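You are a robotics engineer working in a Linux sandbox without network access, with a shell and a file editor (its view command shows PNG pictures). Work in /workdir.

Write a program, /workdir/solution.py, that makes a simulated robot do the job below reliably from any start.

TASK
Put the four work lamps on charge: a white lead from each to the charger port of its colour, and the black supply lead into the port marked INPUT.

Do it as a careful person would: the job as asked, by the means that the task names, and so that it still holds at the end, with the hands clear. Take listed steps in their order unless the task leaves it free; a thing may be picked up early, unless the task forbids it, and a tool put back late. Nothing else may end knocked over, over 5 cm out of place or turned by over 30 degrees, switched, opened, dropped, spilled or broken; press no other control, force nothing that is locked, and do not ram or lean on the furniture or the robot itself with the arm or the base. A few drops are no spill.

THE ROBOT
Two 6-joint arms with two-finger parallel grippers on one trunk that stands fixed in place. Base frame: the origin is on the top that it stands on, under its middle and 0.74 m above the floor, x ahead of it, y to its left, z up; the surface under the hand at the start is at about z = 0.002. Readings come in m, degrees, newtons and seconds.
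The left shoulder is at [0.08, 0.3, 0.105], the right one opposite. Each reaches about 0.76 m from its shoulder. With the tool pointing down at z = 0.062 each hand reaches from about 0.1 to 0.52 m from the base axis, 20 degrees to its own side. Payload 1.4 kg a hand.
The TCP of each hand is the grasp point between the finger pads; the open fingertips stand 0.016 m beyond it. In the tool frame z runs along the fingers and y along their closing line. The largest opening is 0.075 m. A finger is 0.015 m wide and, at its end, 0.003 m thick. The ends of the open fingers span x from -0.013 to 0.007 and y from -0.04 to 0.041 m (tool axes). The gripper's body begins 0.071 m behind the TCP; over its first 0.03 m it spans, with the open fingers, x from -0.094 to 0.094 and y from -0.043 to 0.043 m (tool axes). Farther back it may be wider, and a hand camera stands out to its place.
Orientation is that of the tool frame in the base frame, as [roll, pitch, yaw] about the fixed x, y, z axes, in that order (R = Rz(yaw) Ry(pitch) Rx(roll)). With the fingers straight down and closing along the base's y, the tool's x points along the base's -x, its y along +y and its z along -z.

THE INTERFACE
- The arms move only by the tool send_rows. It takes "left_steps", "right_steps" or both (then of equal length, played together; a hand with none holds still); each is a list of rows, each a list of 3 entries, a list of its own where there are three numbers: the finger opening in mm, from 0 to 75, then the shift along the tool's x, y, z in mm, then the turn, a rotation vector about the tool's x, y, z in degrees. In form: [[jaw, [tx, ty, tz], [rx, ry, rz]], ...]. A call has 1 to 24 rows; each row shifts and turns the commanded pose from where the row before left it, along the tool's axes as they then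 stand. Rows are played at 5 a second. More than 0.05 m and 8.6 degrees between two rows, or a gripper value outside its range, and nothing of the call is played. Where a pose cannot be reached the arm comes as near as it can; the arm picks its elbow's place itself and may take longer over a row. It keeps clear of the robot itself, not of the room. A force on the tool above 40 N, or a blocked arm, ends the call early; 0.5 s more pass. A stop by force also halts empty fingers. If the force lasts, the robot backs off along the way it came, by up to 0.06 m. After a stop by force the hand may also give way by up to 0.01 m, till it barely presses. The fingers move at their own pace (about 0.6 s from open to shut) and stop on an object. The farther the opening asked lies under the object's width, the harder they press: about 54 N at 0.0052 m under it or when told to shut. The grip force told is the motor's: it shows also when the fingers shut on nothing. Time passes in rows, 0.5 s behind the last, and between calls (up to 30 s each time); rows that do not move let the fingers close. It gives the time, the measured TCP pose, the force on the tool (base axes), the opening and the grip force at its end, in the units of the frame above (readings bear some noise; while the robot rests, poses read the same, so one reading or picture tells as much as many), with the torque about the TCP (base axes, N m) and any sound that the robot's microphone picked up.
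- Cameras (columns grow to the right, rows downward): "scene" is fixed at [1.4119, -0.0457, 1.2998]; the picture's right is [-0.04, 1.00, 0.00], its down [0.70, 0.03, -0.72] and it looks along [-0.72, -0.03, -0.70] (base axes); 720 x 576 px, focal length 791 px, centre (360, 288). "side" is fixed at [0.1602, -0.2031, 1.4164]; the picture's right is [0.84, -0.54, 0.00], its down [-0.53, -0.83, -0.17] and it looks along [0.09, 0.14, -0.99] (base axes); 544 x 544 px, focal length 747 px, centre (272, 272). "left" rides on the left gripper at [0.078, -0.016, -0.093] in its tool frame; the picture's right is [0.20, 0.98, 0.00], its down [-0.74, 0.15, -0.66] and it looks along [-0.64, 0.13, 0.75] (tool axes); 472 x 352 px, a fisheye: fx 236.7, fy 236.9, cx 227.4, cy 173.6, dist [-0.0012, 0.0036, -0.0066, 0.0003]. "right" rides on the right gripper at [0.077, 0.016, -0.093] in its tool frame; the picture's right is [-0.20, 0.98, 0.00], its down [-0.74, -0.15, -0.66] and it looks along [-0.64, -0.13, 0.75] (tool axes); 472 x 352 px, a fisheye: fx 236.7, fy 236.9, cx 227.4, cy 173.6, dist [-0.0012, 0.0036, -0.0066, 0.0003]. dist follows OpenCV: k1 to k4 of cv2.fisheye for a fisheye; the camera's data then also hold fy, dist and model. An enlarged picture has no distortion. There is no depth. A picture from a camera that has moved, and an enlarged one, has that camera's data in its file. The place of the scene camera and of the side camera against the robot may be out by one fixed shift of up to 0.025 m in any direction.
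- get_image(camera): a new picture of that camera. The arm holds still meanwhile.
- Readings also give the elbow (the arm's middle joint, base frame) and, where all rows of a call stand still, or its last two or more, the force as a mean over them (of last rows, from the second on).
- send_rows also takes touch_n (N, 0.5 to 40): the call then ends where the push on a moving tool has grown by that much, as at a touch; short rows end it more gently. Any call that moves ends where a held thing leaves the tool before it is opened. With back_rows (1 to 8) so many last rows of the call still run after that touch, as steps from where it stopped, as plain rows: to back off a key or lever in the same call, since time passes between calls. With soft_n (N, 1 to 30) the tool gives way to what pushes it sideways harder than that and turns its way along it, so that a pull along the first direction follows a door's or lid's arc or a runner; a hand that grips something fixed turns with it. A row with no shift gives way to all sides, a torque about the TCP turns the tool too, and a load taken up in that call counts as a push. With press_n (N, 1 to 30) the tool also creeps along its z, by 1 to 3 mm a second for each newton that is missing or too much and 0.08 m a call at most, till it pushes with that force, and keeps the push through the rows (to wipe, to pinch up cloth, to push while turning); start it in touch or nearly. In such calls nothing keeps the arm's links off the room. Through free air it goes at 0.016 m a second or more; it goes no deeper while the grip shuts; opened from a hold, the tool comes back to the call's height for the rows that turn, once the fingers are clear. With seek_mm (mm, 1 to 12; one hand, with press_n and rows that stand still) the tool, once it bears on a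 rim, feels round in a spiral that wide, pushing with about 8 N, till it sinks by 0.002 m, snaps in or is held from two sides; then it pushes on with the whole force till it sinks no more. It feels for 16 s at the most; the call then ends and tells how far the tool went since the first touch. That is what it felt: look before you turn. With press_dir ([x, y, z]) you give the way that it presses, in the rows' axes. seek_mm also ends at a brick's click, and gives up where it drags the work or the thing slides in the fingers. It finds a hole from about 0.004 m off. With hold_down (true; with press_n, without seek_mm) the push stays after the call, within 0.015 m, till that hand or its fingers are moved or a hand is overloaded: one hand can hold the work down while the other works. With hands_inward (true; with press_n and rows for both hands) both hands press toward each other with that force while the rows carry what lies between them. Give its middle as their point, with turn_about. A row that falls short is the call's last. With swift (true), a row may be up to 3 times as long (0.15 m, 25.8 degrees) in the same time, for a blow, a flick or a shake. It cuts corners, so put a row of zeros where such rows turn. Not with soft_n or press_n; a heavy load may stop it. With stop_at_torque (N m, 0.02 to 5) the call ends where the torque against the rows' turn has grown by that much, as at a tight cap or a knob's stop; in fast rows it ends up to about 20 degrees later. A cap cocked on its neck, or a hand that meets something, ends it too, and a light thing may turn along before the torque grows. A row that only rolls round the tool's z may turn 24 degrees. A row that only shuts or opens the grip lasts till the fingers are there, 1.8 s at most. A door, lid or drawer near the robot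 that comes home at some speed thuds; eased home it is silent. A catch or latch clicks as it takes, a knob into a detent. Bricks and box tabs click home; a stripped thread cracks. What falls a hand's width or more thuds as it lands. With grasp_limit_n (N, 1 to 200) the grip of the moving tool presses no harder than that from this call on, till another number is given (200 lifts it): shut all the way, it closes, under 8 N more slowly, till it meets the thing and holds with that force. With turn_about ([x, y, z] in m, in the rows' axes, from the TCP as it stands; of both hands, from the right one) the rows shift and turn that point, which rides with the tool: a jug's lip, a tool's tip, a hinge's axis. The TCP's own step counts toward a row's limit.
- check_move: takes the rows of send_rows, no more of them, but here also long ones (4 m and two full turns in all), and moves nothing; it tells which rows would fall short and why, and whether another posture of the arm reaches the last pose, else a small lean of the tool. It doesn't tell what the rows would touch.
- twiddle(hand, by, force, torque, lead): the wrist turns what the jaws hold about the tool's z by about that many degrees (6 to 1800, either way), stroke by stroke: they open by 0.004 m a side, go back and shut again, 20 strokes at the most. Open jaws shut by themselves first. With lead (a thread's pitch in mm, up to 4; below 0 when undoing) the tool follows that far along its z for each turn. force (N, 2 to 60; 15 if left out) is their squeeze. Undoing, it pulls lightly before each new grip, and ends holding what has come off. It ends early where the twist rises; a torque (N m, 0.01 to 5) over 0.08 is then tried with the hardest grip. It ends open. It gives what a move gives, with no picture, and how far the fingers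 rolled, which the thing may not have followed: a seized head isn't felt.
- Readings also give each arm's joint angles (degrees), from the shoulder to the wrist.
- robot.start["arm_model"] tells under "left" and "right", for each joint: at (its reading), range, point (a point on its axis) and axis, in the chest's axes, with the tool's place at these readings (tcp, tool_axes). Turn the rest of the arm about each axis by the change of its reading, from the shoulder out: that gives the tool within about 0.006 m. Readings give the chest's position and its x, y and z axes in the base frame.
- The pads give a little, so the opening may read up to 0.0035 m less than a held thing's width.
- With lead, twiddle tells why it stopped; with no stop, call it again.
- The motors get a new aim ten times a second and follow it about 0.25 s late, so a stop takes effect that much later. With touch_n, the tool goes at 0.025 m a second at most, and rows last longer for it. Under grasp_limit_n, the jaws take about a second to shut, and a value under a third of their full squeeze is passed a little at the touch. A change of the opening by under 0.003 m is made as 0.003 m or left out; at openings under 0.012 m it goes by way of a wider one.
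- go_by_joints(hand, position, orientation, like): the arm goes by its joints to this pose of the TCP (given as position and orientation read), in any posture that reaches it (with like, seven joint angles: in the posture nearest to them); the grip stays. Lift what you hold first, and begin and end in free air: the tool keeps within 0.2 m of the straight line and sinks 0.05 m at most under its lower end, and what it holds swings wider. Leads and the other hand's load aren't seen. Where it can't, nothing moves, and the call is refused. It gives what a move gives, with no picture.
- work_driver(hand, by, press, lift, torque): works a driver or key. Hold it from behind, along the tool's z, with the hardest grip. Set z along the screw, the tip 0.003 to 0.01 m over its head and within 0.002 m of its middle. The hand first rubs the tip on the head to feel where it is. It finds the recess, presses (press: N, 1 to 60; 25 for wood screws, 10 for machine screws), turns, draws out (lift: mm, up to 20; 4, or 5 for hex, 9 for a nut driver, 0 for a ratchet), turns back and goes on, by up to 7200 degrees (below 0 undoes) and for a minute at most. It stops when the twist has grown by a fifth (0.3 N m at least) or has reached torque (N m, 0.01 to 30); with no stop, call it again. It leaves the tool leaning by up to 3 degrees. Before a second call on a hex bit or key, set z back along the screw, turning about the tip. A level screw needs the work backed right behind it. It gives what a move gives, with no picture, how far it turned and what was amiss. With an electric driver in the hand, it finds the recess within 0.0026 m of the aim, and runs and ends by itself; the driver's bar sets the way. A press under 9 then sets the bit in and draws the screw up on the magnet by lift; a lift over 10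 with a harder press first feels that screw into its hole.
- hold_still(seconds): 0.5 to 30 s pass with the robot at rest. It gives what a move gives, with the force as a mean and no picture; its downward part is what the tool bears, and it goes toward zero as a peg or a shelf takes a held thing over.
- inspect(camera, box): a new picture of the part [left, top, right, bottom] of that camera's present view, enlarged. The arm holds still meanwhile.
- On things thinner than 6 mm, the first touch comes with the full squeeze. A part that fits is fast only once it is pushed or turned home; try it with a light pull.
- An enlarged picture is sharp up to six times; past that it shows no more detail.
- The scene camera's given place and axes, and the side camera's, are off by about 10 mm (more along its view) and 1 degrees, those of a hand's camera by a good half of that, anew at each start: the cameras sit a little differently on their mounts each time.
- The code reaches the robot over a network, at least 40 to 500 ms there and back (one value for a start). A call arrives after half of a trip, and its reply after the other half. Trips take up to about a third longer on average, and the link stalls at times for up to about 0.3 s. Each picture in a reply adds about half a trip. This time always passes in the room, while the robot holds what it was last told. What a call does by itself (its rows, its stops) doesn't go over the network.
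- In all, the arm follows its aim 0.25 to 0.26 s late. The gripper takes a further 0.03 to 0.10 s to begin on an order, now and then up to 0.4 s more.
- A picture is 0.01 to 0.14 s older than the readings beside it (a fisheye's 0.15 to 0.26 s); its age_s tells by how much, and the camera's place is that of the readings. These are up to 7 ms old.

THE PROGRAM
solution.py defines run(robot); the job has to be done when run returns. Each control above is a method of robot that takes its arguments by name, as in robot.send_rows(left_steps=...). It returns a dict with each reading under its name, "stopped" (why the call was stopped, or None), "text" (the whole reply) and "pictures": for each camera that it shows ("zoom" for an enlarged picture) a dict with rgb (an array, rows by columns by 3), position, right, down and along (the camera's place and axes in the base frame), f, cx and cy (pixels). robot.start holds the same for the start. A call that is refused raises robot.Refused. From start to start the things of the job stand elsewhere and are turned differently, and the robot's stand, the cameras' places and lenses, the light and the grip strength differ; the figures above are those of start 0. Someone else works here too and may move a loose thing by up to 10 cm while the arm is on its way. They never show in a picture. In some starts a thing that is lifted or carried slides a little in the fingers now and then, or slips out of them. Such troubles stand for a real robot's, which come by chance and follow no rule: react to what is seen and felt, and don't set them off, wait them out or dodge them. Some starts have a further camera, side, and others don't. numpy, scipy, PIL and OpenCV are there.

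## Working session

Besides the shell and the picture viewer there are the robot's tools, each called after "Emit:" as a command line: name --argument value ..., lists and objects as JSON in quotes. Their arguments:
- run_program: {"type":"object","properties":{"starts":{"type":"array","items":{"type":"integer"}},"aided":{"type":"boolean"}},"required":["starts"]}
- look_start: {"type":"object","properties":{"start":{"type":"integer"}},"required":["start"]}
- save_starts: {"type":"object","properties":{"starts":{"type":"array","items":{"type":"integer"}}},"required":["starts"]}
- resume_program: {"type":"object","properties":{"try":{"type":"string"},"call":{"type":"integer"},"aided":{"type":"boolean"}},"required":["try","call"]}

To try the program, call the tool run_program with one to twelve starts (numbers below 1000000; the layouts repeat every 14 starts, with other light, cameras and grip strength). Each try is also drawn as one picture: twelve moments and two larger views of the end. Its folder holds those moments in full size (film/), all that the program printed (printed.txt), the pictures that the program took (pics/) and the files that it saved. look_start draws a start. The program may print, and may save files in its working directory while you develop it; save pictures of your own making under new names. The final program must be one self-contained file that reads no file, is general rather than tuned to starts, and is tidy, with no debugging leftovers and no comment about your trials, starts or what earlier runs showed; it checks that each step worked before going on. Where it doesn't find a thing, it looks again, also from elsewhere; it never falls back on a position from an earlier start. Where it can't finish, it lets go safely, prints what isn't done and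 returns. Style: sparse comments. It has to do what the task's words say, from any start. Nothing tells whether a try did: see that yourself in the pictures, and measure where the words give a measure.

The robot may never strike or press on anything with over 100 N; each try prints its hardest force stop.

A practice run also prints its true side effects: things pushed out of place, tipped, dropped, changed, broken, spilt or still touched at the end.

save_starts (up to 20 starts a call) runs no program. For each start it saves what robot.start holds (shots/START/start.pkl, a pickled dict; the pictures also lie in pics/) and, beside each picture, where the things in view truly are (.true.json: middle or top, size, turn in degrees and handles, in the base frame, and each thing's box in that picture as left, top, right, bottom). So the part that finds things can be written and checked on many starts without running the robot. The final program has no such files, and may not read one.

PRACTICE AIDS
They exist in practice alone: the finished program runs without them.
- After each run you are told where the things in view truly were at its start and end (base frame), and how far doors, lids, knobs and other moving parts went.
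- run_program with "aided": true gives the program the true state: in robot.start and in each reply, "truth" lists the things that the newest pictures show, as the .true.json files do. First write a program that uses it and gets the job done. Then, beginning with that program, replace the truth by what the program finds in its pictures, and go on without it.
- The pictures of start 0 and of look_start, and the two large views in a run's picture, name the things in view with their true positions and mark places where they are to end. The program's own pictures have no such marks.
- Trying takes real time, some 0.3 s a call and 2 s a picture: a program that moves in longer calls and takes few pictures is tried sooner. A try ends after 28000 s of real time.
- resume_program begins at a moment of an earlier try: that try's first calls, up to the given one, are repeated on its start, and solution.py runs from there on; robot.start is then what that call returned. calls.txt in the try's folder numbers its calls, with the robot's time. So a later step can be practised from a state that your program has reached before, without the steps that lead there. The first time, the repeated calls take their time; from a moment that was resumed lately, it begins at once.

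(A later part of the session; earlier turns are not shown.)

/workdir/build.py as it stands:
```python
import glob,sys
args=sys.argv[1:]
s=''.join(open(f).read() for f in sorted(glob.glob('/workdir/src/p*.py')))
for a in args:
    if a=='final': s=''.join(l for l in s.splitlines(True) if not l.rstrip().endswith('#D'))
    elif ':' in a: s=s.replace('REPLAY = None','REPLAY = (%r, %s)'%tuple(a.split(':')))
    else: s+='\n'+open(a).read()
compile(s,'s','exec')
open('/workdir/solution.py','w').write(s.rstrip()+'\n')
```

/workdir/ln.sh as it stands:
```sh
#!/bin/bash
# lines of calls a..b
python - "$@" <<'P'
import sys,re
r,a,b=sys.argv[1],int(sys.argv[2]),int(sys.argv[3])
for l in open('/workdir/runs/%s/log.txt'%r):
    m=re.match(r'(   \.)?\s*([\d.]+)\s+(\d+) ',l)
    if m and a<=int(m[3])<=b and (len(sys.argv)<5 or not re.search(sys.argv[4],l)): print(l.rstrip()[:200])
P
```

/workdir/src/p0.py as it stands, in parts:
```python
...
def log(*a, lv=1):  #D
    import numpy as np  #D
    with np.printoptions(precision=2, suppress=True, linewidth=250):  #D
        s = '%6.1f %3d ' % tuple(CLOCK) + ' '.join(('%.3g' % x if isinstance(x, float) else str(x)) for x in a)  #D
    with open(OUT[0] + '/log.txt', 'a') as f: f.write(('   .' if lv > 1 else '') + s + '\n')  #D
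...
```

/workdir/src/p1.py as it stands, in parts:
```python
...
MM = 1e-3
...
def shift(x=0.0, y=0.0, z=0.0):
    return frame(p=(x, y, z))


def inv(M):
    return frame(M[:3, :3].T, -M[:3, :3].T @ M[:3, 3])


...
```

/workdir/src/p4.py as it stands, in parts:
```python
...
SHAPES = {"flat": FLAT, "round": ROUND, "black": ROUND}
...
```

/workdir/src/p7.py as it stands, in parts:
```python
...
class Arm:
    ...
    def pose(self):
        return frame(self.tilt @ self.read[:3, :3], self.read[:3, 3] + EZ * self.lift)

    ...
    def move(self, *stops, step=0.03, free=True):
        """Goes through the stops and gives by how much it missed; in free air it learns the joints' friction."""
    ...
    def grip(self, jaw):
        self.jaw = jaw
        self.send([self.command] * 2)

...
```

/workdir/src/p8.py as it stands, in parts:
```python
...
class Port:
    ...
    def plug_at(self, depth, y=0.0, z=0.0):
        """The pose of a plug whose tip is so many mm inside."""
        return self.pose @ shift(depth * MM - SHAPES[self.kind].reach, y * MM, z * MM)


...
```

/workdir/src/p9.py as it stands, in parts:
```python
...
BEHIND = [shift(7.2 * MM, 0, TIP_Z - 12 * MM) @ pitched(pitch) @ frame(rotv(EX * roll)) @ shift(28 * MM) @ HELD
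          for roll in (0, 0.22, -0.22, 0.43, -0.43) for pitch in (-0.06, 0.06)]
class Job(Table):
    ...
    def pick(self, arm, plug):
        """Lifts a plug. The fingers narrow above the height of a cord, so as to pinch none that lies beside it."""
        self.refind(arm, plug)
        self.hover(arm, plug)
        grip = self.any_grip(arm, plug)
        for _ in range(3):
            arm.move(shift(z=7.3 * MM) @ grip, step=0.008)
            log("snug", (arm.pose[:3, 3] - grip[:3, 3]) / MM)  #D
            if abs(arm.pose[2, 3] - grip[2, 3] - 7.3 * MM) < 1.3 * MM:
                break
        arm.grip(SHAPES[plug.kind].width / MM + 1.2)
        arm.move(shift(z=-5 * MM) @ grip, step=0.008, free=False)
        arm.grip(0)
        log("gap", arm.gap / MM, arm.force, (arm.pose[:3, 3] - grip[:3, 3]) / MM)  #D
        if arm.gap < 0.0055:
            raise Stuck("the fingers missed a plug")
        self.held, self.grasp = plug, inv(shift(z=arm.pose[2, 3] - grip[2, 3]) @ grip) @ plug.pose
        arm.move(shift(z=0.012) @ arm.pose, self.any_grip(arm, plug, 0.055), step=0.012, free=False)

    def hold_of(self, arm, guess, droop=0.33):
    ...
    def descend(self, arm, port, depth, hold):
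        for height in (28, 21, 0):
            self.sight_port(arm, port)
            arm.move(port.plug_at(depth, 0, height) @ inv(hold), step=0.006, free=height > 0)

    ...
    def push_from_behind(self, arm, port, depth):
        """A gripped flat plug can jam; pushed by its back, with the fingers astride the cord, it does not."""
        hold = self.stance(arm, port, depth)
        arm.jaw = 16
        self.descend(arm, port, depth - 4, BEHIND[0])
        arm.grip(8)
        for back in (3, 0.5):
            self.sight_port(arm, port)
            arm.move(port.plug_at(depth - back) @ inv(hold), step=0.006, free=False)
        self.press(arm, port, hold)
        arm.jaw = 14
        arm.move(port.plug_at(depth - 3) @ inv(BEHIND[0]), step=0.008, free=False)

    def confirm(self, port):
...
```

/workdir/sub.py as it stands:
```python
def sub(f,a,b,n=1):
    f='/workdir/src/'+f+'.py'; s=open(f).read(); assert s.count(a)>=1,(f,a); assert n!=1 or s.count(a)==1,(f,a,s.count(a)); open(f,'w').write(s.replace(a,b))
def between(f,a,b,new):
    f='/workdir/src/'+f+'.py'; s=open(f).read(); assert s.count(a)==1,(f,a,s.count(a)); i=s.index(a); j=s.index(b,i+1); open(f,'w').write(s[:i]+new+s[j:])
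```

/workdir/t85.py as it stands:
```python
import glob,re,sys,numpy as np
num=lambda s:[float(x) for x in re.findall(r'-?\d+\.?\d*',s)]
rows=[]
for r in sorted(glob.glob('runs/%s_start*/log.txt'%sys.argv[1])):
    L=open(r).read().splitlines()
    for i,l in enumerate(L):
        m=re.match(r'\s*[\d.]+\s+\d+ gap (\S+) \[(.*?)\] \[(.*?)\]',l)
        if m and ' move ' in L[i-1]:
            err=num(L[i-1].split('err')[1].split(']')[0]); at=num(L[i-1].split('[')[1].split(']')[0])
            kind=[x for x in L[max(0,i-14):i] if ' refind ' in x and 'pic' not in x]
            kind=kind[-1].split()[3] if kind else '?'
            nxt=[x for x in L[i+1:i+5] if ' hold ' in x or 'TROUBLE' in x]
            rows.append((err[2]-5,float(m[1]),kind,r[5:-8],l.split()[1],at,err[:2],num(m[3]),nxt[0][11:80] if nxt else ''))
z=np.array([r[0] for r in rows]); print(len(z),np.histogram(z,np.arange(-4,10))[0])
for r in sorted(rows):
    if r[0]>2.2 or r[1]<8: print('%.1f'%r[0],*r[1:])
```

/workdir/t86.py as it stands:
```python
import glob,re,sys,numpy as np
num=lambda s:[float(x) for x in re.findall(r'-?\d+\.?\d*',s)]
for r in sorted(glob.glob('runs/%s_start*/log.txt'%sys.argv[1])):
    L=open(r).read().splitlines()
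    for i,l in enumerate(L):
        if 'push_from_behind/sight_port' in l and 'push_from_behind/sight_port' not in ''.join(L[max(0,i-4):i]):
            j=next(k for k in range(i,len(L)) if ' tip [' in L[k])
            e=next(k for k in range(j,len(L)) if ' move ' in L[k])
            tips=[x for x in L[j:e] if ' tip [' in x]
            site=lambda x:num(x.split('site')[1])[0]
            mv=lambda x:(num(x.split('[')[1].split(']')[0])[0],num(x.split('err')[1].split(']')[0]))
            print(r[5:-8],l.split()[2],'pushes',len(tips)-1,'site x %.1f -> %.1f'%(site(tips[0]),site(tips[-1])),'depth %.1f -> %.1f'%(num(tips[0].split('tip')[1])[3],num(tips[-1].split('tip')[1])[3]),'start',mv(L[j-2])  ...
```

```bash
cd /workdir && cp -r src old/src_c11a && python - <<'EOF'
from sub import *
sub('p9','''        arm.move(shift(z=-5 * MM) @ grip, step=0.008, free=False)
        arm.grip(0)
        log("gap"''','''        arm.move(shift(z=-5 * MM) @ grip, step=0.008, free=False)
        if arm.pose[2, 3] - grip[2, 3] > 5 * MM:  # a finger stands on the plug
            log("BLOCKED", (arm.pose[:3, 3] - grip[:3, 3]) / MM)  #D
            arm.move(shift(z=14 * MM) @ grip, step=0.008, free=False)
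            arm.grip(SHAPES[plug.kind].width / MM + 7)
            arm.move(shift(z=-5 * MM) @ grip, step=0.008, free=False)
        arm.grip(0)
        log("gap"''')
sub('p9','''        self.descend(arm, port, depth - 4, BEHIND[0])
        arm.grip(8)
''','''        self.descend(arm, port, depth - 4, BEHIND[0])
        clear = port.plug_at(depth - 9) @ inv(BEHIND[0])
        arm.grip(8)
''')
sub('p9','''        arm.move(port.plug_at(depth - 3) @ inv(BEHIND[0]), step=0.008, free=False)
''','''        arm.move(clear, step=0.008, free=False)
''')
EOF
grep -n "REPLAY" -B2 -A12 src/p*.py | cut -c1-150 | head -90; ls runs/039_start149 | head
```

```text
src/p0.py-1-import os, pickle, sys, traceback, time  #D
src/p0.py:2:KEPT = []; NOTE = ['']; CLOCK = [0.0, 0]; REPLAY = None; OUT = ['.']  #D
src/p0.py-3-def log(*a, lv=1):  #D
src/p0.py-4-    import numpy as np  #D
src/p0.py-5-    with np.printoptions(precision=2, suppress=True, linewidth=250):  #D
src/p0.py-6-        s = '%6.1f %3d ' % tuple(CLOCK) + ' '.join(('%.3g' % x if isinstance(x, float) else str(x)) for x in a)  #D
src/p0.py-7-    with open(OUT[0] + '/log.txt', 'a') as f: f.write(('   .' if lv > 1 else '') + s + '\n')  #D
src/p0.py-8-def keep(arm, view, pic, box):  #D
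src/p0.py-9-    os.makedirs(OUT[0] + '/k', exist_ok=True); n = CLOCK[1]; view.n = n  #D
src/p0.py-10-    who = '/'.join(f.name for f in traceback.extract_stack()[-5:-2])  #D
src/p0.py-11-    pickle.dump(dict(pose=view.pose, side=arm.side, mount=arm.mount, nominal=arm.nominal, read=arm.read, q=arm.q, gap=arm.gap, box=box, w
src/p0.py-12-    log('pic', n, arm.side, who, lv=2)  #D
src/p0.py-13-def untape(path):  #D
src/p0.py-14-    import cv2  #D
--
src/p0.py-23-        import cv2  #D
src/p0.py-24-        CLOCK[1] += 1; n = CLOCK[1]; path = OUT[0] + '/tape/%03d.pkl' % n  #D
src/p0.py:25:        if REPLAY and n <= REPLAY[1]:  #D
src/p0.py:26:            src = '/workdir/runs/%s/tape/%03d.pkl' % (REPLAY[0], n); was, _, reply = untape(src)  #D
src/p0.py-27-            if was != name: raise SystemExit('tape differs at %d: %s, not %s' % (n, was, name))  #D
src/p0.py-28-            if not os.path.lexists(path): os.symlink(os.path.realpath(src), path)  #D
src/p0.py-29-        else:  #D
src/p0.py-30-            try: reply = self._robot.start if name == 'start' else getattr(self._robot, name)(**given)  #D
src/p0.py-31-            except self.Refused as e: reply = dict(refused=str(e)); log('REFUSED', name, e)  #D
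src/p0.py-32-            pics = {k: dict(p, rgb=cv2.imencode('.png', p['rgb'])[1]) for k, p in reply.get('pictures', {}).items()}  #D
src/p0.py-33-            pickle.dump((name, given, dict(reply, pictures=pics)), open(path, 'wb'))  #D
src/p0.py-34-        if 'refused' in reply: raise self.Refused(reply['refused'])  #D
src/p0.py-35-        CLOCK[0] = reply.get('t', CLOCK[0])  #D
src/p0.py-36-        return reply  #D
src/p0.py-37-    def __getattr__(self, name):  #D
src/p0.py-38-        return lambda **given: self._call(name, given)  #D
calls.txt
film
film.png
k
log.txt
pics
printed.txt
solution.py
tape
```

```bash
cd /workdir && python build.py 039_start149:346 && sed -n 344,348p runs/039_start149/calls.txt
```

```text
344 544.0 s send_rows
345 545.5 s send_rows
346 547.4 s send_rows
347 548.9 s send_rows
348 550.2 s send_rows
```

Emit:
resume_program --try "039_start149" --call 346

```text
start 149: the program ran to its end; ended at 1275 s after 502 calls; force stops 0; side effects: none; picture: runs/040_start149/film.png
truly, at the start (base frame, m): white lead middle [0.425, -0.318, 0.004]; white flat plug middle [0.316, -0.332, 0.007], turned 112.0 degrees; white round plug middle [0.336, -0.382, 0.007], turned 112.0 degrees; white lead middle [0.351, -0.189, 0.004]; white flat plug middle [0.245, -0.164, 0.007], turned 91.0 degrees; white round plug middle [0.245, -0.218, 0.007], turned 91.0 degrees; white lead middle [0.423, 0.091, 0.004]; white flat plug middle [0.314, 0.077, 0.007], turned 83.0 degrees; white round plug middle [0.321, 0.131, 0.007], turned 83.0 degrees; white lead middle [0.296, 0.186, 0.004]; white flat plug middle [0.187, 0.179, 0.007], turned 79.0 degrees; white round plug middle [0.197, 0.232, 0.007], turned 79.0 degrees; black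 supply lead middle [0.36, -0.025, 0.004]; black round plug middle [0.334, -0.106, 0.007], turned 87.0 degrees; lantern deck middle [0.382, 0.468, 0.028], turned 82.0 degrees; led board middle [0.211, 0.382, 0.043], turned 90.0 degrees
truly, at the end (base frame, m): white lead middle [0.33, -0.286, 0.014]; white flat plug middle [0.234, -0.179, 0.028], turned 90.0 degrees; white round plug middle [0.233, -0.389, 0.028], turned 90.0 degrees; white lead middle [0.331, -0.184, 0.013]; white flat plug middle [0.234, -0.083, 0.028], turned 90.0 degrees; white round plug middle [0.233, -0.282, 0.028], turned 91.0 degrees; white lead middle [0.325, -0.029, 0.015]; white flat plug middle [0.234, -0.147, 0.028], turned 90.0 degrees; white round plug middle [0.233, 0.088, 0.028], turned 90.0 degrees; white lead middle [0.322, 0.075, 0.014]; white flat plug middle [0.234, -0.051, 0.027], turned 90.0 degrees; white round plug middle [0.233, 0.199, 0.028], turned 91.0 degrees; black supply lead middle [0.322, -0.044, 0.008]; black round plug middle [0.233, -0.115, 0.028], turned 90.0 degrees; lantern deck middle [0.382, 0.468, 0.028], turned 82.0 degrees; led board middle [0.211, 0.382, 0.043], turned 90.0 degrees
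```

```bash
cd /workdir && ls runs | tail -3; grep -E "TROUBLE|BLOCKED" runs/040_start149/log.txt; ./ln.sh 040_start149 346 353 | cut -c1-170; python t86.py "040" | cut -c1-200; python build.py; grep -c "REPLAY = None" solution.py
```

```text
038_start160
039_start149
040_start149
 547.4 346 BLOCKED [0.79 1.75 6.49]
   . 547.4 346 move right [ 247.41 -157.75   14.06] err [ 0.79  1.75 11.49] [ 0.01 -1.   -1.78  2.57 -0.27  0.28] [-0.08  1.11  1.99 -3.21  0.12 -0.25]
 547.4 346 BLOCKED [0.79 1.75 6.49]
   . 579.1 347 move right [ 247.41 -157.75   33.06] err [-0.91 -0.85 -2.31] [ 0.05  0.49  0.13 -0.06  0.08 -0.27] [-0.01 -0.78 -0.98  1.98  0.27 -0.28]
   . 582.8 349 move right [ 247.41 -157.75   14.06] err [-1.91 -1.35  4.09] [ 0.03 -0.28 -0.61  1.52  0.03 -0.19] [ 0.04  1.3   2.63 -4.48 -0.08  0.16]
 584.3 350 gap 15 [1.1 0.6 4.4] [-1.11 -0.65 -1.01]
   . 587.0 351 move right [ 247.41 -157.75   74.06] err [-0.31 -0.85 -2.41] [-0.15  0.61  0.05  0.01 -0.1  -0.37] [ 0.05 -4.13 -9.11 12.93  0.13  0.17]
   . 587.0 352 pic 352 right serve/fetch/hold_of
 587.0 352 hold flat [-1.52  1.85 -0.04 -1.5  -0.   -0.54] 1 15
   . 589.6 353 move right [ 247.1 -158.6   82. ] err [ 0.3  -0.3  -2.16] [-0.14  0.39  0.15 -0.23 -0.06 -0.04] [ 0.   -0.47 -1.92  2.39 -0.    0.  ]
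1
```

Emit:
run_program --starts '[381907,133,122,116,112,123,21877,161,162,163]'

```text
start 381907: the program ran to its end; ended at 1005 s after 824 calls; force stops 0; side effects: none; picture: runs/041_start381907/film.png
truly, at the start (base frame, m): white lead middle [0.456, -0.355, 0.004]; white flat plug middle [0.348, -0.374, 0.007], turned 115.0 degrees; white round plug middle [0.37, -0.423, 0.007], turned 115.0 degrees; white lead middle [0.411, -0.257, 0.004]; white flat plug middle [0.303, -0.268, 0.007], turned 110.0 degrees; white round plug middle [0.321, -0.319, 0.007], turned 110.0 degrees; white lead middle [0.502, 0.06, 0.001]; white flat plug middle [0.395, 0.037, 0.007], turned 88.0 degrees; white round plug middle [0.397, 0.091, 0.007], turned 88.0 degrees; white lead middle [0.395, 0.246, 0.004]; white flat plug middle [0.3, 0.193, 0.007], turned 105.0 degrees; white round plug middle [0.286, 0.245, 0.007], turned 105.0 degrees; black supply lead middle [0.353, -0.036, 0.004]; black round plug middle [0.321, -0.144, 0.007], turned 91.0 degrees; lantern deck middle [0.382, 0.468, 0.028], turned 82.0 degrees; yellow work lamp middle [0.208, -0.271, 0.028], turned 95.0 degrees
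truly, at the end (base frame, m): white lead middle [0.33, -0.282, 0.013]; white flat plug middle [0.234, -0.179, 0.027], turned 91.0 degrees; white round plug middle [0.233, -0.388, 0.027], turned 91.0 degrees; white lead middle [0.333, -0.179, 0.013]; white flat plug middle [0.234, -0.083, 0.027], turned 90.0 degrees; white round plug middle [0.233, -0.271, 0.028], turned 90.0 degrees; white lead middle [0.325, -0.027, 0.014]; white flat plug middle [0.234, -0.147, 0.028], turned 90.0 degrees; white round plug middle [0.233, 0.091, 0.028], turned 89.0 degrees; white lead middle [0.323, 0.072, 0.014]; white flat plug middle [0.234, -0.051, 0.027], turned 90.0 degrees; white round plug middle [0.233, 0.195, 0.028], turned 89.0 degrees; black supply lead middle [0.322, -0.035, 0.007]; black round plug middle [0.233, -0.115, 0.027], turned 90.0 degrees; lantern deck middle [0.382, 0.468, 0.028], turned 82.0 degrees; led board middle [0.211, 0.382, 0.043], turned 90.0 degrees

start 133: the program ran to its end; ended at 1012 s after 807 calls; force stops 0; side effects: none; picture: runs/041_start133/film.png
truly, at the start (base frame, m): white lead middle [0.447, -0.338, 0.004]; white flat plug middle [0.338, -0.347, 0.007], turned 105.0 degrees; white round plug middle [0.355, -0.397, 0.007], turned 110.0 degrees; white lead middle [0.494, -0.235, 0.002]; white flat plug middle [0.379, -0.206, 0.007], turned 80.0 degrees; white round plug middle [0.397, -0.263, 0.007], turned 91.0 degrees; white lead middle [0.378, -0.043, 0.004]; white flat plug middle [0.269, -0.057, 0.007], turned 83.0 degrees; white round plug middle [0.275, -0.004, 0.007], turned 83.0 degrees; white lead middle [0.397, 0.106, 0.004]; white flat plug middle [0.289, 0.089, 0.007], turned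 85.0 degrees; white round plug middle [0.294, 0.143, 0.007], turned 85.0 degrees; black supply lead middle [0.35, -0.038, 0.006]; black round plug middle [0.309, -0.139, 0.007], turned 90.0 degrees; lantern deck middle [0.382, 0.468, 0.028], turned 82.0 degrees; led board middle [0.211, 0.382, 0.043], turned 90.0 degrees
truly, at the end (base frame, m): white lead middle [0.329, -0.283, 0.014]; white flat plug middle [0.234, -0.179, 0.027], turned 91.0 degrees; white round plug middle [0.233, -0.392, 0.028], turned 91.0 degrees; white lead middle [0.334, -0.172, 0.013]; white flat plug middle [0.234, -0.083, 0.028], turned 90.0 degrees; white round plug middle [0.233, -0.257, 0.028], turned 90.0 degrees; white lead middle [0.322, -0.026, 0.014]; white flat plug middle [0.234, -0.147, 0.029], turned 90.0 degrees; white round plug middle [0.233, 0.1, 0.028], turned 90.0 degrees; white lead middle [0.321, 0.076, 0.013]; white flat plug middle [0.234, -0.051, 0.028], turned 90.0 degrees; white round plug middle [0.233, 0.201, 0.028], turned 90.0 degrees; black supply lead middle [0.318, -0.023, 0.007]; black round plug middle [0.233, -0.115, 0.027], turned 90.0 degrees; lantern deck middle [0.382, 0.468, 0.028], turned 82.0 degrees; led board middle [0.211, 0.382, 0.043], turned 90.0 degrees

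start 122: the program ran to its end; ended at 1159 s after 819 calls; force stops 0; side effects: none; picture: runs/041_start122/film.png
truly, at the start (base frame, m): white lead middle [0.426, -0.427, 0.004]; white flat plug middle [0.353, -0.346, 0.007], turned 56.0 degrees; white round plug middle [0.323, -0.39, 0.007], turned 56.0 degrees; white lead middle [0.426, -0.218, 0.004]; white flat plug middle [0.321, -0.247, 0.007], turned 120.0 degrees; white round plug middle [0.347, -0.294, 0.007], turned 120.0 degrees; white lead middle [0.501, 0.108, 0.0]; white flat plug middle [0.418, 0.038, 0.007], turned 116.0 degrees; white round plug middle [0.395, 0.086, 0.007], turned 116.0 degrees; white lead middle [0.421, 0.134, 0.006]; white flat plug middle [0.315, 0.093, 0.007], turned 82.0 degrees; white round plug middle [0.322, 0.147, 0.007], turned 82.0 degrees; black supply lead middle [0.348, -0.047, 0.004]; black round plug middle [0.308, -0.154, 0.007], turned 82.0 degrees; lantern deck middle [0.382, 0.468, 0.028], turned 82.0 degrees; yellow work lamp middle [0.212, -0.267, 0.028], turned 88.0 degrees
truly, at the end (base frame, m): white lead middle [0.331, -0.278, 0.014]; white flat plug middle [0.234, -0.179, 0.028], turned 90.0 degrees; white round plug middle [0.233, -0.379, 0.028], turned 91.0 degrees; white lead middle [0.333, -0.177, 0.013]; white flat plug middle [0.234, -0.083, 0.028], turned 90.0 degrees; white round plug middle [0.233, -0.267, 0.028], turned 90.0 degrees; white lead middle [0.326, -0.029, 0.015]; white flat plug middle [0.234, -0.147, 0.028], turned 90.0 degrees; white round plug middle [0.233, 0.087, 0.028], turned 90.0 degrees; white lead middle [0.322, 0.078, 0.015]; white flat plug middle [0.234, -0.051, 0.028], turned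 90.0 degrees; white round plug middle [0.233, 0.196, 0.028], turned 90.0 degrees; black supply lead middle [0.322, -0.037, 0.008]; black round plug middle [0.233, -0.115, 0.028], turned 90.0 degrees; lantern deck middle [0.382, 0.468, 0.028], turned 82.0 degrees; led board middle [0.211, 0.382, 0.043], turned 90.0 degrees

start 116: the program ran to its end; ended at 1053 s after 743 calls; force stops 0; side effects: none; picture: runs/041_start116/film.png
truly, at the start (base frame, m): white lead middle [0.417, -0.486, 0.004]; white flat plug middle [0.33, -0.431, 0.007], turned 66.0 degrees; white round plug middle [0.304, -0.475, 0.007], turned 73.0 degrees; white lead middle [0.405, -0.38, 0.004]; white flat plug middle [0.326, -0.307, 0.007], turned 59.0 degrees; white round plug middle [0.299, -0.353, 0.007], turned 62.0 degrees; white lead middle [0.419, 0.008, 0.004]; white flat plug middle [0.315, -0.024, 0.007], turned 93.0 degrees; white round plug middle [0.312, 0.03, 0.007], turned 93.0 degrees; white lead middle [0.331, 0.128, 0.004]; white flat plug middle [0.241, 0.066, 0.007], turned 110.0 degrees; white round plug middle [0.222, 0.117, 0.007], turned 110.0 degrees; black supply lead middle [0.348, -0.124, 0.004]; black round plug middle [0.297, -0.184, 0.007], turned 86.0 degrees; lantern deck middle [0.382, 0.368, 0.028], turned 82.0 degrees; led board middle [0.211, 0.282, 0.043], turned 90.0 degrees
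truly, at the end (base frame, m): white lead middle [0.331, -0.38, 0.014]; white flat plug middle [0.234, -0.279, 0.028], turned 90.0 degrees; white round plug middle [0.233, -0.48, 0.028], turned 90.0 degrees; white lead middle [0.333, -0.279, 0.013]; white flat plug middle [0.234, -0.183, 0.028], turned 90.0 degrees; white round plug middle [0.233, -0.371, 0.028], turned 91.0 degrees; white lead middle [0.325, -0.129, 0.015]; white flat plug middle [0.234, -0.247, 0.028], turned 90.0 degrees; white round plug middle [0.233, -0.011, 0.028], turned 90.0 degrees; white lead middle [0.319, -0.017, 0.014]; white flat plug middle [0.234, -0.151, 0.028], turned 90.0 degrees; white round plug middle [0.233, 0.107, 0.028], turned 90.0 degrees; black supply lead middle [0.322, -0.145, 0.008]; black round plug middle [0.233, -0.214, 0.028], turned 92.0 degrees; lantern deck middle [0.382, 0.368, 0.028], turned 82.0 degrees; led board middle [0.211, 0.282, 0.043], turned 90.0 degrees

start 112: the program ran to its end; ended at 913 s after 855 calls; force stops 0; side effects: none; picture: runs/041_start112/film.png
truly, at the start (base frame, m): white lead middle [0.456, -0.433, 0.003]; white flat plug middle [0.363, -0.376, 0.007], turned 73.0 degrees; white round plug middle [0.347, -0.427, 0.007], turned 73.0 degrees; white lead middle [0.434, -0.193, 0.004]; white flat plug middle [0.33, -0.228, 0.007], turned 123.0 degrees; white round plug middle [0.359, -0.274, 0.007], turned 123.0 degrees; white lead middle [0.42, 0.056, 0.004]; white flat plug middle [0.313, 0.078, 0.007], turned 64.0 degrees; white round plug middle [0.336, 0.127, 0.007], turned 64.0 degrees; white lead middle [0.491, 0.221, 0.002]; white flat plug middle [0.387, 0.188, 0.007], turned 93.0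 degrees; white round plug middle [0.384, 0.242, 0.007], turned 93.0 degrees; black supply lead middle [0.353, -0.018, 0.004]; black round plug middle [0.308, -0.081, 0.007], turned 92.0 degrees; lantern deck middle [0.382, 0.468, 0.028], turned 82.0 degrees; yellow work lamp middle [0.205, -0.259, 0.028], turned 95.0 degrees
truly, at the end (base frame, m): white lead middle [0.331, -0.281, 0.014]; white flat plug middle [0.234, -0.179, 0.028], turned 90.0 degrees; white round plug middle [0.233, -0.38, 0.027], turned 90.0 degrees; white lead middle [0.334, -0.17, 0.014]; white flat plug middle [0.234, -0.083, 0.028], turned 89.0 degrees; white round plug middle [0.233, -0.259, 0.028], turned 90.0 degrees; white lead middle [0.325, -0.03, 0.016]; white flat plug middle [0.234, -0.147, 0.028], turned 91.0 degrees; white round plug middle [0.233, 0.089, 0.028], turned 89.0 degrees; white lead middle [0.321, 0.076, 0.014]; white flat plug middle [0.234, -0.051, 0.028], turned 90.0 degrees; white round plug middle [0.234, 0.203, 0.028], turned 90.0 degrees; black supply lead middle [0.321, -0.048, 0.008]; black round plug middle [0.233, -0.115, 0.028], turned 90.0 degrees; lantern deck middle [0.382, 0.468, 0.028], turned 82.0 degrees; led board middle [0.211, 0.382, 0.043], turned 90.0 degrees

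start 123: the program ran to its end; ended at 913 s after 796 calls; force stops 0; side effects: none; picture: runs/041_start123/film.png
truly, at the start (base frame, m): white lead middle [0.433, -0.331, 0.004]; white flat plug middle [0.324, -0.346, 0.007], turned 112.0 degrees; white round plug middle [0.344, -0.396, 0.007], turned 112.0 degrees; white lead middle [0.409, -0.21, 0.004]; white flat plug middle [0.303, -0.182, 0.007], turned 89.0 degrees; white round plug middle [0.302, -0.236, 0.007], turned 89.0 degrees; white lead middle [0.485, 0.078, 0.003]; white flat plug middle [0.379, 0.05, 0.007], turned 91.0 degrees; white round plug middle [0.378, 0.104, 0.007], turned 91.0 degrees; white lead middle [0.393, 0.275, 0.004]; white flat plug middle [0.316, 0.197, 0.007], turned 121.0 degrees; white round plug middle [0.288, 0.243, 0.007], turned 121.0 degrees; black supply lead middle [0.34, -0.041, 0.004]; black round plug middle [0.281, -0.133, 0.007], turned 83.0 degrees; lantern deck middle [0.382, 0.468, 0.028], turned 82.0 degrees; led board middle [0.211, 0.382, 0.043], turned 90.0 degrees
truly, at the end (base frame, m): white lead middle [0.332, -0.275, 0.014]; white flat plug middle [0.234, -0.179, 0.028], turned 91.0 degrees; white round plug middle [0.233, -0.374, 0.028], turned 91.0 degrees; white lead middle [0.334, -0.171, 0.013]; white flat plug middle [0.234, -0.083, 0.028], turned 90.0 degrees; white round plug middle [0.233, -0.256, 0.028], turned 91.0 degrees; white lead middle [0.323, -0.023, 0.015]; white flat plug middle [0.234, -0.147, 0.028], turned 90.0 degrees; white round plug middle [0.233, 0.1, 0.028], turned 90.0 degrees; white lead middle [0.322, 0.075, 0.014]; white flat plug middle [0.234, -0.051, 0.028], turned 90.0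 degrees; white round plug middle [0.233, 0.2, 0.028], turned 90.0 degrees; black supply lead middle [0.322, -0.036, 0.008]; black round plug middle [0.233, -0.115, 0.028], turned 91.0 degrees; lantern deck middle [0.382, 0.468, 0.028], turned 82.0 degrees; led board middle [0.211, 0.382, 0.043], turned 90.0 degrees

start 21877: the program ran to its end; ended at 1261 s after 870 calls; force stops 0; side effects: none; picture: runs/041_start21877/film.png
truly, at the start (base frame, m): white lead middle [0.425, -0.318, 0.004]; white flat plug middle [0.316, -0.332, 0.007], turned 112.0 degrees; white round plug middle [0.336, -0.382, 0.007], turned 112.0 degrees; white lead middle [0.351, -0.189, 0.004]; white flat plug middle [0.245, -0.164, 0.007], turned 91.0 degrees; white round plug middle [0.245, -0.218, 0.007], turned 91.0 degrees; white lead middle [0.423, 0.091, 0.004]; white flat plug middle [0.314, 0.077, 0.007], turned 83.0 degrees; white round plug middle [0.321, 0.131, 0.007], turned 83.0 degrees; white lead middle [0.296, 0.186, 0.004]; white flat plug middle [0.187, 0.179, 0.007], turned 79.0 degrees; white round plug middle [0.197, 0.232, 0.007], turned 79.0 degrees; black supply lead middle [0.36, -0.025, 0.004]; black round plug middle [0.334, -0.106, 0.007], turned 87.0 degrees; lantern deck middle [0.382, 0.468, 0.028], turned 82.0 degrees; led board middle [0.211, 0.382, 0.043], turned 90.0 degrees
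truly, at the end (base frame, m): white lead middle [0.33, -0.285, 0.014]; white flat plug middle [0.234, -0.179, 0.028], turned 90.0 degrees; white round plug middle [0.233, -0.387, 0.027], turned 90.0 degrees; white lead middle [0.332, -0.182, 0.013]; white flat plug middle [0.234, -0.084, 0.027], turned 88.0 degrees; white round plug middle [0.233, -0.28, 0.028], turned 91.0 degrees; white lead middle [0.326, -0.031, 0.015]; white flat plug middle [0.234, -0.147, 0.028], turned 90.0 degrees; white round plug middle [0.233, 0.087, 0.028], turned 89.0 degrees; white lead middle [0.321, 0.077, 0.015]; white flat plug middle [0.234, -0.051, 0.028], turned 90.0 degrees; white round plug middle [0.233, 0.202, 0.028], turned 90.0 degrees; black supply lead middle [0.321, -0.044, 0.008]; black round plug middle [0.233, -0.115, 0.028], turned 90.0 degrees; lantern deck middle [0.382, 0.468, 0.028], turned 82.0 degrees; led board middle [0.211, 0.382, 0.043], turned 90.0 degrees

start 161: the program ran to its end; ended at 1106 s after 832 calls; force stops 0; side effects: none; picture: runs/041_start161/film.png
truly, at the start (base frame, m): white lead middle [0.447, -0.338, 0.004]; white flat plug middle [0.338, -0.347, 0.007], turned 105.0 degrees; white round plug middle [0.355, -0.397, 0.007], turned 110.0 degrees; white lead middle [0.494, -0.235, 0.002]; white flat plug middle [0.379, -0.206, 0.007], turned 80.0 degrees; white round plug middle [0.397, -0.263, 0.007], turned 91.0 degrees; white lead middle [0.378, -0.043, 0.004]; white flat plug middle [0.269, -0.057, 0.007], turned 83.0 degrees; white round plug middle [0.275, -0.004, 0.007], turned 83.0 degrees; white lead middle [0.397, 0.106, 0.004]; white flat plug middle [0.289, 0.089, 0.007], turned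 85.0 degrees; white round plug middle [0.294, 0.143, 0.007], turned 85.0 degrees; black supply lead middle [0.35, -0.038, 0.006]; black round plug middle [0.309, -0.139, 0.007], turned 90.0 degrees; lantern deck middle [0.382, 0.468, 0.028], turned 82.0 degrees; led board middle [0.211, 0.382, 0.043], turned 90.0 degrees
truly, at the end (base frame, m): white lead middle [0.33, -0.283, 0.013]; white flat plug middle [0.234, -0.179, 0.027], turned 91.0 degrees; white round plug middle [0.233, -0.391, 0.028], turned 91.0 degrees; white lead middle [0.334, -0.173, 0.012]; white flat plug middle [0.234, -0.083, 0.028], turned 89.0 degrees; white round plug middle [0.233, -0.258, 0.028], turned 90.0 degrees; white lead middle [0.323, -0.025, 0.014]; white flat plug middle [0.234, -0.147, 0.028], turned 90.0 degrees; white round plug middle [0.233, 0.1, 0.028], turned 90.0 degrees; white lead middle [0.322, 0.075, 0.013]; white flat plug middle [0.234, -0.051, 0.028], turned 90.0 degrees; white round plug middle [0.233, 0.198, 0.027], turned 90.0 degrees; black supply lead middle [0.318, -0.022, 0.007]; black round plug middle [0.233, -0.115, 0.028], turned 91.0 degrees; lantern deck middle [0.382, 0.468, 0.028], turned 82.0 degrees; led board middle [0.211, 0.382, 0.043], turned 90.0 degrees

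start 162: the program ran to its end; ended at 768 s after 684 calls; force stops 0; side effects: none; picture: runs/041_start162/film.png
truly, at the start (base frame, m): white lead middle [0.455, -0.302, 0.004]; white flat plug middle [0.348, -0.324, 0.007], turned 116.0 degrees; white round plug middle [0.372, -0.373, 0.007], turned 116.0 degrees; white lead middle [0.388, -0.166, 0.004]; white flat plug middle [0.279, -0.167, 0.007], turned 105.0 degrees; white round plug middle [0.292, -0.22, 0.007], turned 105.0 degrees; white lead middle [0.432, 0.063, 0.004]; white flat plug middle [0.327, 0.092, 0.007], turned 61.0 degrees; white round plug middle [0.353, 0.139, 0.007], turned 61.0 degrees; white lead middle [0.391, 0.208, 0.004]; white flat plug middle [0.286, 0.178, 0.007], turned 91.0 degrees; white round plug middle [0.285, 0.232, 0.007], turned 91.0 degrees; black supply lead middle [0.348, -0.029, 0.004]; black round plug middle [0.298, -0.103, 0.007], turned 83.0 degrees; lantern deck middle [0.382, 0.468, 0.028], turned 82.0 degrees; led board middle [0.211, 0.382, 0.043], turned 90.0 degrees
truly, at the end (base frame, m): white lead middle [0.33, -0.284, 0.014]; white flat plug middle [0.234, -0.179, 0.028], turned 90.0 degrees; white round plug middle [0.233, -0.387, 0.028], turned 91.0 degrees; white lead middle [0.334, -0.175, 0.013]; white flat plug middle [0.234, -0.083, 0.028], turned 90.0 degrees; white round plug middle [0.233, -0.264, 0.028], turned 90.0 degrees; white lead middle [0.325, -0.028, 0.016]; white flat plug middle [0.234, -0.147, 0.028], turned 90.0 degrees; white round plug middle [0.233, 0.09, 0.028], turned 90.0 degrees; white lead middle [0.319, 0.079, 0.014]; white flat plug middle [0.234, -0.051, 0.027], turned 89.0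 degrees; white round plug middle [0.233, 0.209, 0.027], turned 90.0 degrees; black supply lead middle [0.322, -0.04, 0.008]; black round plug middle [0.233, -0.115, 0.028], turned 91.0 degrees; lantern deck middle [0.382, 0.468, 0.028], turned 82.0 degrees; led board middle [0.211, 0.382, 0.043], turned 90.0 degrees

start 163: the program ran to its end; ended at 946 s after 819 calls; force stops 0; side effects: none; picture: runs/041_start163/film.png
truly, at the start (base frame, m): white lead middle [0.425, -0.318, 0.004]; white flat plug middle [0.316, -0.332, 0.007], turned 112.0 degrees; white round plug middle [0.336, -0.382, 0.007], turned 112.0 degrees; white lead middle [0.351, -0.189, 0.004]; white flat plug middle [0.245, -0.164, 0.007], turned 91.0 degrees; white round plug middle [0.245, -0.218, 0.007], turned 91.0 degrees; white lead middle [0.423, 0.091, 0.004]; white flat plug middle [0.314, 0.077, 0.007], turned 83.0 degrees; white round plug middle [0.321, 0.131, 0.007], turned 83.0 degrees; white lead middle [0.296, 0.186, 0.004]; white flat plug middle [0.187, 0.179, 0.007], turned 79.0 degrees; white round plug middle [0.197, 0.232, 0.007], turned 79.0 degrees; black supply lead middle [0.36, -0.025, 0.004]; black round plug middle [0.334, -0.106, 0.007], turned 87.0 degrees; lantern deck middle [0.382, 0.468, 0.028], turned 82.0 degrees; led board middle [0.211, 0.382, 0.043], turned 90.0 degrees
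truly, at the end (base frame, m): white lead middle [0.33, -0.285, 0.014]; white flat plug middle [0.234, -0.179, 0.027], turned 90.0 degrees; white round plug middle [0.233, -0.388, 0.028], turned 90.0 degrees; white lead middle [0.332, -0.182, 0.013]; white flat plug middle [0.234, -0.083, 0.027], turned 90.0 degrees; white round plug middle [0.233, -0.281, 0.028], turned 91.0 degrees; white lead middle [0.325, -0.03, 0.015]; white flat plug middle [0.234, -0.147, 0.028], turned 90.0 degrees; white round plug middle [0.233, 0.088, 0.028], turned 89.0 degrees; white lead middle [0.322, 0.074, 0.014]; white flat plug middle [0.234, -0.051, 0.027], turned 90.0 degrees; white round plug middle [0.233, 0.197, 0.028], turned 90.0 degrees; black supply lead middle [0.321, -0.044, 0.008]; black round plug middle [0.233, -0.115, 0.028], turned 90.0 degrees; lantern deck middle [0.382, 0.468, 0.028], turned 82.0 degrees; led board middle [0.211, 0.382, 0.043], turned 90.0 degrees
```

```bash
cd /workdir; grep -E "TROUBLE|BLOCKED|REFUSED" runs/041_start*/log.txt | cut -c1-170; python t85.py "041" | cut -c1-200; python t86.py "041" | cut -c1-200
```

```text
runs/041_start122/log.txt: 740.2 518 TROUBLE serve its plug was not found serve
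runs/041_start123/log.txt: 701.4 596 BLOCKED [2.28 0.01 7.15]
runs/041_start163/log.txt: 361.2 260 TROUBLE serve a plug cannot be made out serve/fetch/pick/hover
122 [  0   0   7 105  10   0   0   0   0   0   0   0   0]
041_start112 312 pushes 9 site x 206.4 -> 198.4 depth 3.4 -> 9.5 start (258.72, [1.08, 1.33, 1.95]) back (267.38, [0.92, 0.03, 0.29]) up [3.2, 2.8, 5.15]
041_start112 609 pushes 6 site x 206.1 -> 198.6 depth 2.6 -> 9.4 start (259.83, [1.37, 1.51, 0.31]) back (267.84, [-0.74, -0.03, -0.86]) up [1.7, 0.8, 1.71]
041_start122 483 pushes 7 site x 202.8 -> 201.1 depth 5.2 -> 8.8 start (259.1, [-0.1, -0.8, 0.22]) back (266.81, [-6.51, 0.41, 0.37]) up [-3.5, -0.8, 2.22]
041_start123 558 pushes 5 site x 211.6 -> 204.0 depth 3.4 -> 8.8 start (262.14, [0.36, 0.01, -0.37]) back (269.48, [1.02, 0.02, 1.09]) up [2.3, 0.0, 1.82]
041_start133 479 pushes 7 site x 203.6 -> 193.9 depth 1.8 -> 8.9 start (259.38, [2.72, 1.28, 0.51]) back (268.69, [0.21, 0.78, -0.86]) up [0.9, 0.4, 0.96]
041_start133 651 pushes 5 site x 206.6 -> 199.6 depth 3.6 -> 9.3 start (260.77, [0.63, 1.05, 0.96]) back (269.11, [-0.31, -0.35, 0.15]) up [1.2, 0.6, 2.31]
041_start161 532 pushes 7 site x 203.8 -> 193.8 depth 2.0 -> 8.9 start (260.17, [1.93, -0.03, -0.14]) back (269.66, [0.54, 1.45, -0.04]) up [4.8, 2.1, 0.25]
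041_start163 332 pushes 9 site x 204.9 -> 196.0 depth 1.8 -> 9.3 start (258.28, [1.32, 0.22, -2.2]) back (267.32, [-0.32, -0.28, 0.01]) up [2.0, 1.4, 1.69]
041_start21877 341 pushes 6 site x 204.8 -> 197.3 depth 3.2 -> 8.9 start (257.85, [0.15, 0.87, -1.8]) back (266.96, [0.24, -0.28, 1.41]) up [1.5, 0.7, 2.07]
041_start21877 614 pushes 6 site x 205.2 -> 196.7 depth 2.5 -> 9.6 start (260.15, [1.05, 1.05, 0.82]) back (267.86, [1.34, -0.17, -0.72]) up [2.6, 1.1, 4.29]
041_start381907 534 pushes 6 site x 205.7 -> 198.0 depth 2.3 -> 8.9 start (259.82, [1.28, -0.26, -0.79]) back (267.47, [0.63, -0.2, 1.04]) up [0.6, 0.7, 1.5]
041_start381907 710 pushes 6 site x 201.9 -> 196.0 depth 3.5 -> 9.2 start (256.6, [-0.2, -0.33, -2.25]) back (265.41, [-0.81, -0.07, 0.9]) up [-0.2, 0.6, 1.99]
```

```bash
cd /workdir && grep -v "^   \." runs/041_start122/log.txt | grep -v -E " push | hover | snug | gap | hold | lined | visit " | cut -c1-200 | sed -n 8,110p; ./ln.sh 041_start123 596 603 | cut -c1-130
```

```text
  36.6  21 lamp blue (203 189 54, -16)
  36.6  21 rail left [156.09  58.36 174.36]
  46.2  25 pushed [229.9  188.6   32.16] [ 3.7 -0.2  0.1]
  64.8  35 pushed [ 226.6  -378.2    31.25] [ 2.1 -0.8 -1.5]
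  83.6  45 pushed [228.6   75.8   30.96] [ 2.   1.2 -0.8]
 102.0  55 pushed [ 226.3  -266.5    30.06] [0.  0.2 0.2]
 253.8 105 pair [62, 62, 72]
 253.8 105 plug flat (308 -252 6, -148) 0.958 (335 -301 6, -147)
 253.8 105 plug flat (302 96 5, 169) 0.957 (306 151 5, 169)
 253.8 105 plug flat (346 -336 6, 149) 0.929 (314 -381 6, 149)
 253.8 105 plug flat (413 27 5, -157) 0.887 
 253.8 105 plug round (306 151 5, 169) 0.91 (302 96 5, 169)
 253.8 105 plug round (335 -301 6, -147) 0.891 (308 -252 6, -148)
 253.8 105 plug round (314 -381 6, 149) 0.883 (346 -336 6, 149)
 253.8 105 plug black (293 -154 6, 175) 0.846 
 253.8 105 SERVE INPUT
 261.4 108 refind black (293 -154 6, 175) -> (295 -156 6, 175) 0.848
 316.3 156 seated INPUT 3.53 0.066 1
 319.5 159 seated INPUT 3.9 0.0603 1
 319.5 159 SERVE red lamp
 326.9 163 refind round (314 -381 6, 149) -> (311 -383 7, 148) 0.9
 369.1 201 heard snap
 384.1 215 seated red lamp 8.98 0.0519 1
 384.1 215 SERVE blue lamp
 393.7 220 refind round (306 151 5, 169) -> (310 150 5, 169) 0.95
 441.4 262 heard snap
 456.5 276 seated blue lamp 9.55 0.487 1
 456.5 276 SERVE yellow lamp
 465.8 281 refind flat (308 -252 6, -148) -> (312 -256 5, -147) 0.925
 485.1 293 lay [ 310.   -211.64] [ 310.   -211.64] 0
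 495.4 299 refind round (335 -301 6, -147) -> (338 -302 6, -148) 0.823
 538.4 339 short right hand would fall short: row 2, 3, 4 (row 2: the arm would meet the robot's body; short by 0.006 m and 7.0 degrees; no clear posture reaches the last pose from here)
 538.4 340 short right hand would fall short: row 2, 3, 4 (row 2: the arm would meet the robot's body; short by 0.003 m and 7.0 degrees; no clear posture reaches the last pose from here; it does with 
 538.4 341 short right hand would fall short: row 1, 2 (row 1: the arm would meet the robot's body; short by 0.003 m and 2.0 degrees; no clear posture reaches the last pose from here)
 538.4 342 short right hand would fall short: row 2, 3 (row 2: the arm would meet the robot's body; short by 0.003 m and 5.0 degrees; no clear posture reaches the last pose from here; it does with the
 538.4 343 short right hand would fall short: row 1, 2 (row 1: the arm would meet the robot's body; short by 0.007 m and 2.0 degrees; no clear posture reaches the last pose from here)
 541.9 347 short right hand would fall short: row 2 (row 2: the arm would meet the robot's body; short by 0.005 m and 1.0 degrees; no clear posture reaches the last pose from here)
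 544.4 351 short right hand would fall short: row 1, 2 (row 1: the arm would meet the robot's body; short by 0.012 m and 3.0 degrees; no clear posture reaches the last pose from here)
 544.4 352 short right hand would fall short: row 2 (row 2: the arm would meet the robot's body; short by 0.005 m and 1.0 degrees; no clear posture reaches the last pose from here)
 559.3 365 seated yellow lamp 9.4 0.211 1
 559.3 365 SERVE yellow port
 565.0 369 refind flat (293 -212 7, 180) -> (295 -211 6, -174) 0.981
 612.0 409 heard snap
 622.3 418 seated yellow port 9.28 0.172 1
 622.3 418 SERVE red port
 630.0 422 refind flat (346 -336 6, 149) -> (341 -339 6, 149) 0.981
 684.0 470 seated red port 5.5 0.0352 1
 687.1 473 seated red port 5.33 0.0704 1
 687.1 474 short right hand would fall short: row 6 (row 6: the arm would meet the robot's body; short by 0.023 m and 5.0 degrees; no clear posture reaches the last pose from here)
 687.1 475 stance 28.5 6
 722.4 507 STOPPED right stopped in row 3 (right hand): the arm was blocked (hand on something outside); the commanded pose is now the measured one [] [ 2.2  0.4 -0.1] 0.0088
 733.0 515 seated red port 9.23 0.685 1
 733.0 515 SERVE green lamp
 740.2 518 TROUBLE serve its plug was not found serve
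 796.1 536 pair [77]
 796.1 536 plug flat (301 93 5, 180) 0.938 (215 198 29, 177)
 796.1 536 plug flat (413 26 5, -157) 0.895 (384 78 6, -158)
 796.1 536 plug round (384 78 6, -158) 0.816 (413 26 5, -157)
 796.1 536 SERVE green lamp
 804.0 540 refind flat (301 93 5, 180) -> (302 94 6, 179) 0.925
 820.7 550 lay [310.   148.36] [310.   148.36] 0
 831.0 556 refind round (384 78 6, -158) -> (383 82 5, -156) 0.887
 882.8 602 heard snap
 895.0 613 seated green lamp 9.64 0.0762 1
 895.0 613 SERVE green port
 901.7 617 refind flat (413 26 5, -157) -> (406 26 5, -134) 0.969
 919.9 627 lay [340.    -1.64] [330.   -11.64] 0.0283
 936.5 635 refind flat (313 -12 7, 180) -> (311 -16 9, -172) 0.855
 977.9 669 heard snap
 987.6 678 seated green port 9.32 0.106 1
 987.6 678 SERVE blue port
 997.2 683 refind flat (293 148 7, 180) -> (294 148 6, 179) 0.919
1050.4 730 heard snap
1066.1 740 seated blue port 9.23 0.0883 1
1066.1 740 SERVE INPUT
1069.8 743 seated INPUT 3.54 0.00295 1
1072.7 746 seated INPUT 3.95 0.109 0.987
1098.5 772 heard snap
1108.3 781 seated INPUT 8.56 0.214 1
1118.2 787 seated blue lamp 9.56 0.173 1
1123.9 792 seated green lamp 9.56 0.434 1
1131.7 796 seated blue port 9.23 0.0581 1
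1134.9 799 seated yellow port 9.26 0.128 1
1138.0 802 seated INPUT 8.58 0.271 1
1141.0 805 seated green port 9.19 0.257 1
1144.0 808 seated red port 9.27 0.606 1
1149.7 813 seated yellow lamp 9.41 0.254 1
1155.5 818 seated red lamp 9.32 0.677 1
1159.3 819 END []
   . 701.4 596 move left [319.12 198.29  13.63] err [ 2.28  0.01 12.15] [-0.16 -1.01 -1.77  2.4  -0.05  0.15] [ 0.    1.02  2.04 -
 701.4 596 BLOCKED [2.28 0.01 7.15]
   . 702.8 597 move left [319.12 198.29  32.63] err [ 0.78 -1.19 -0.75] [ 0.15  0.19 -0.07 -0.22 -0.06  0.14] [ 0.16 -0.63 -0.82  
   . 705.9 599 move left [319.12 198.29  13.63] err [-1.72  0.31  4.45] [-0.04 -0.23 -0.69  1.52 -0.08  0.12] [-0.15  1.45  2.65 -
 707.1 600 gap 15.1 [-0.1  0.   2.7] [-0.82 -0.49 -0.65]
   . 709.6 601 move left [319.12 198.29  73.63] err [-0.82  0.01 -0.75] [-0.13 -0.05  0.3  -0.14 -0.27  0.05] [ 0.01 -3.91 -8.53 1
   . 711.0 602 move left [318.3 198.3  82. ] err [ 0.9  -0.1   0.58] [-0.03  0.03 -0.19  0.02  0.    0.07] [-0.   -0.38 -1.65  2.0
   . 713.3 603 move left [345.   143.95 100.  ] err [ 1.8   1.15 -0.92] [-0.35  0.43 -0.35  0.09 -0.13 -0.26] [ 10.97  11.78 -19.4
```

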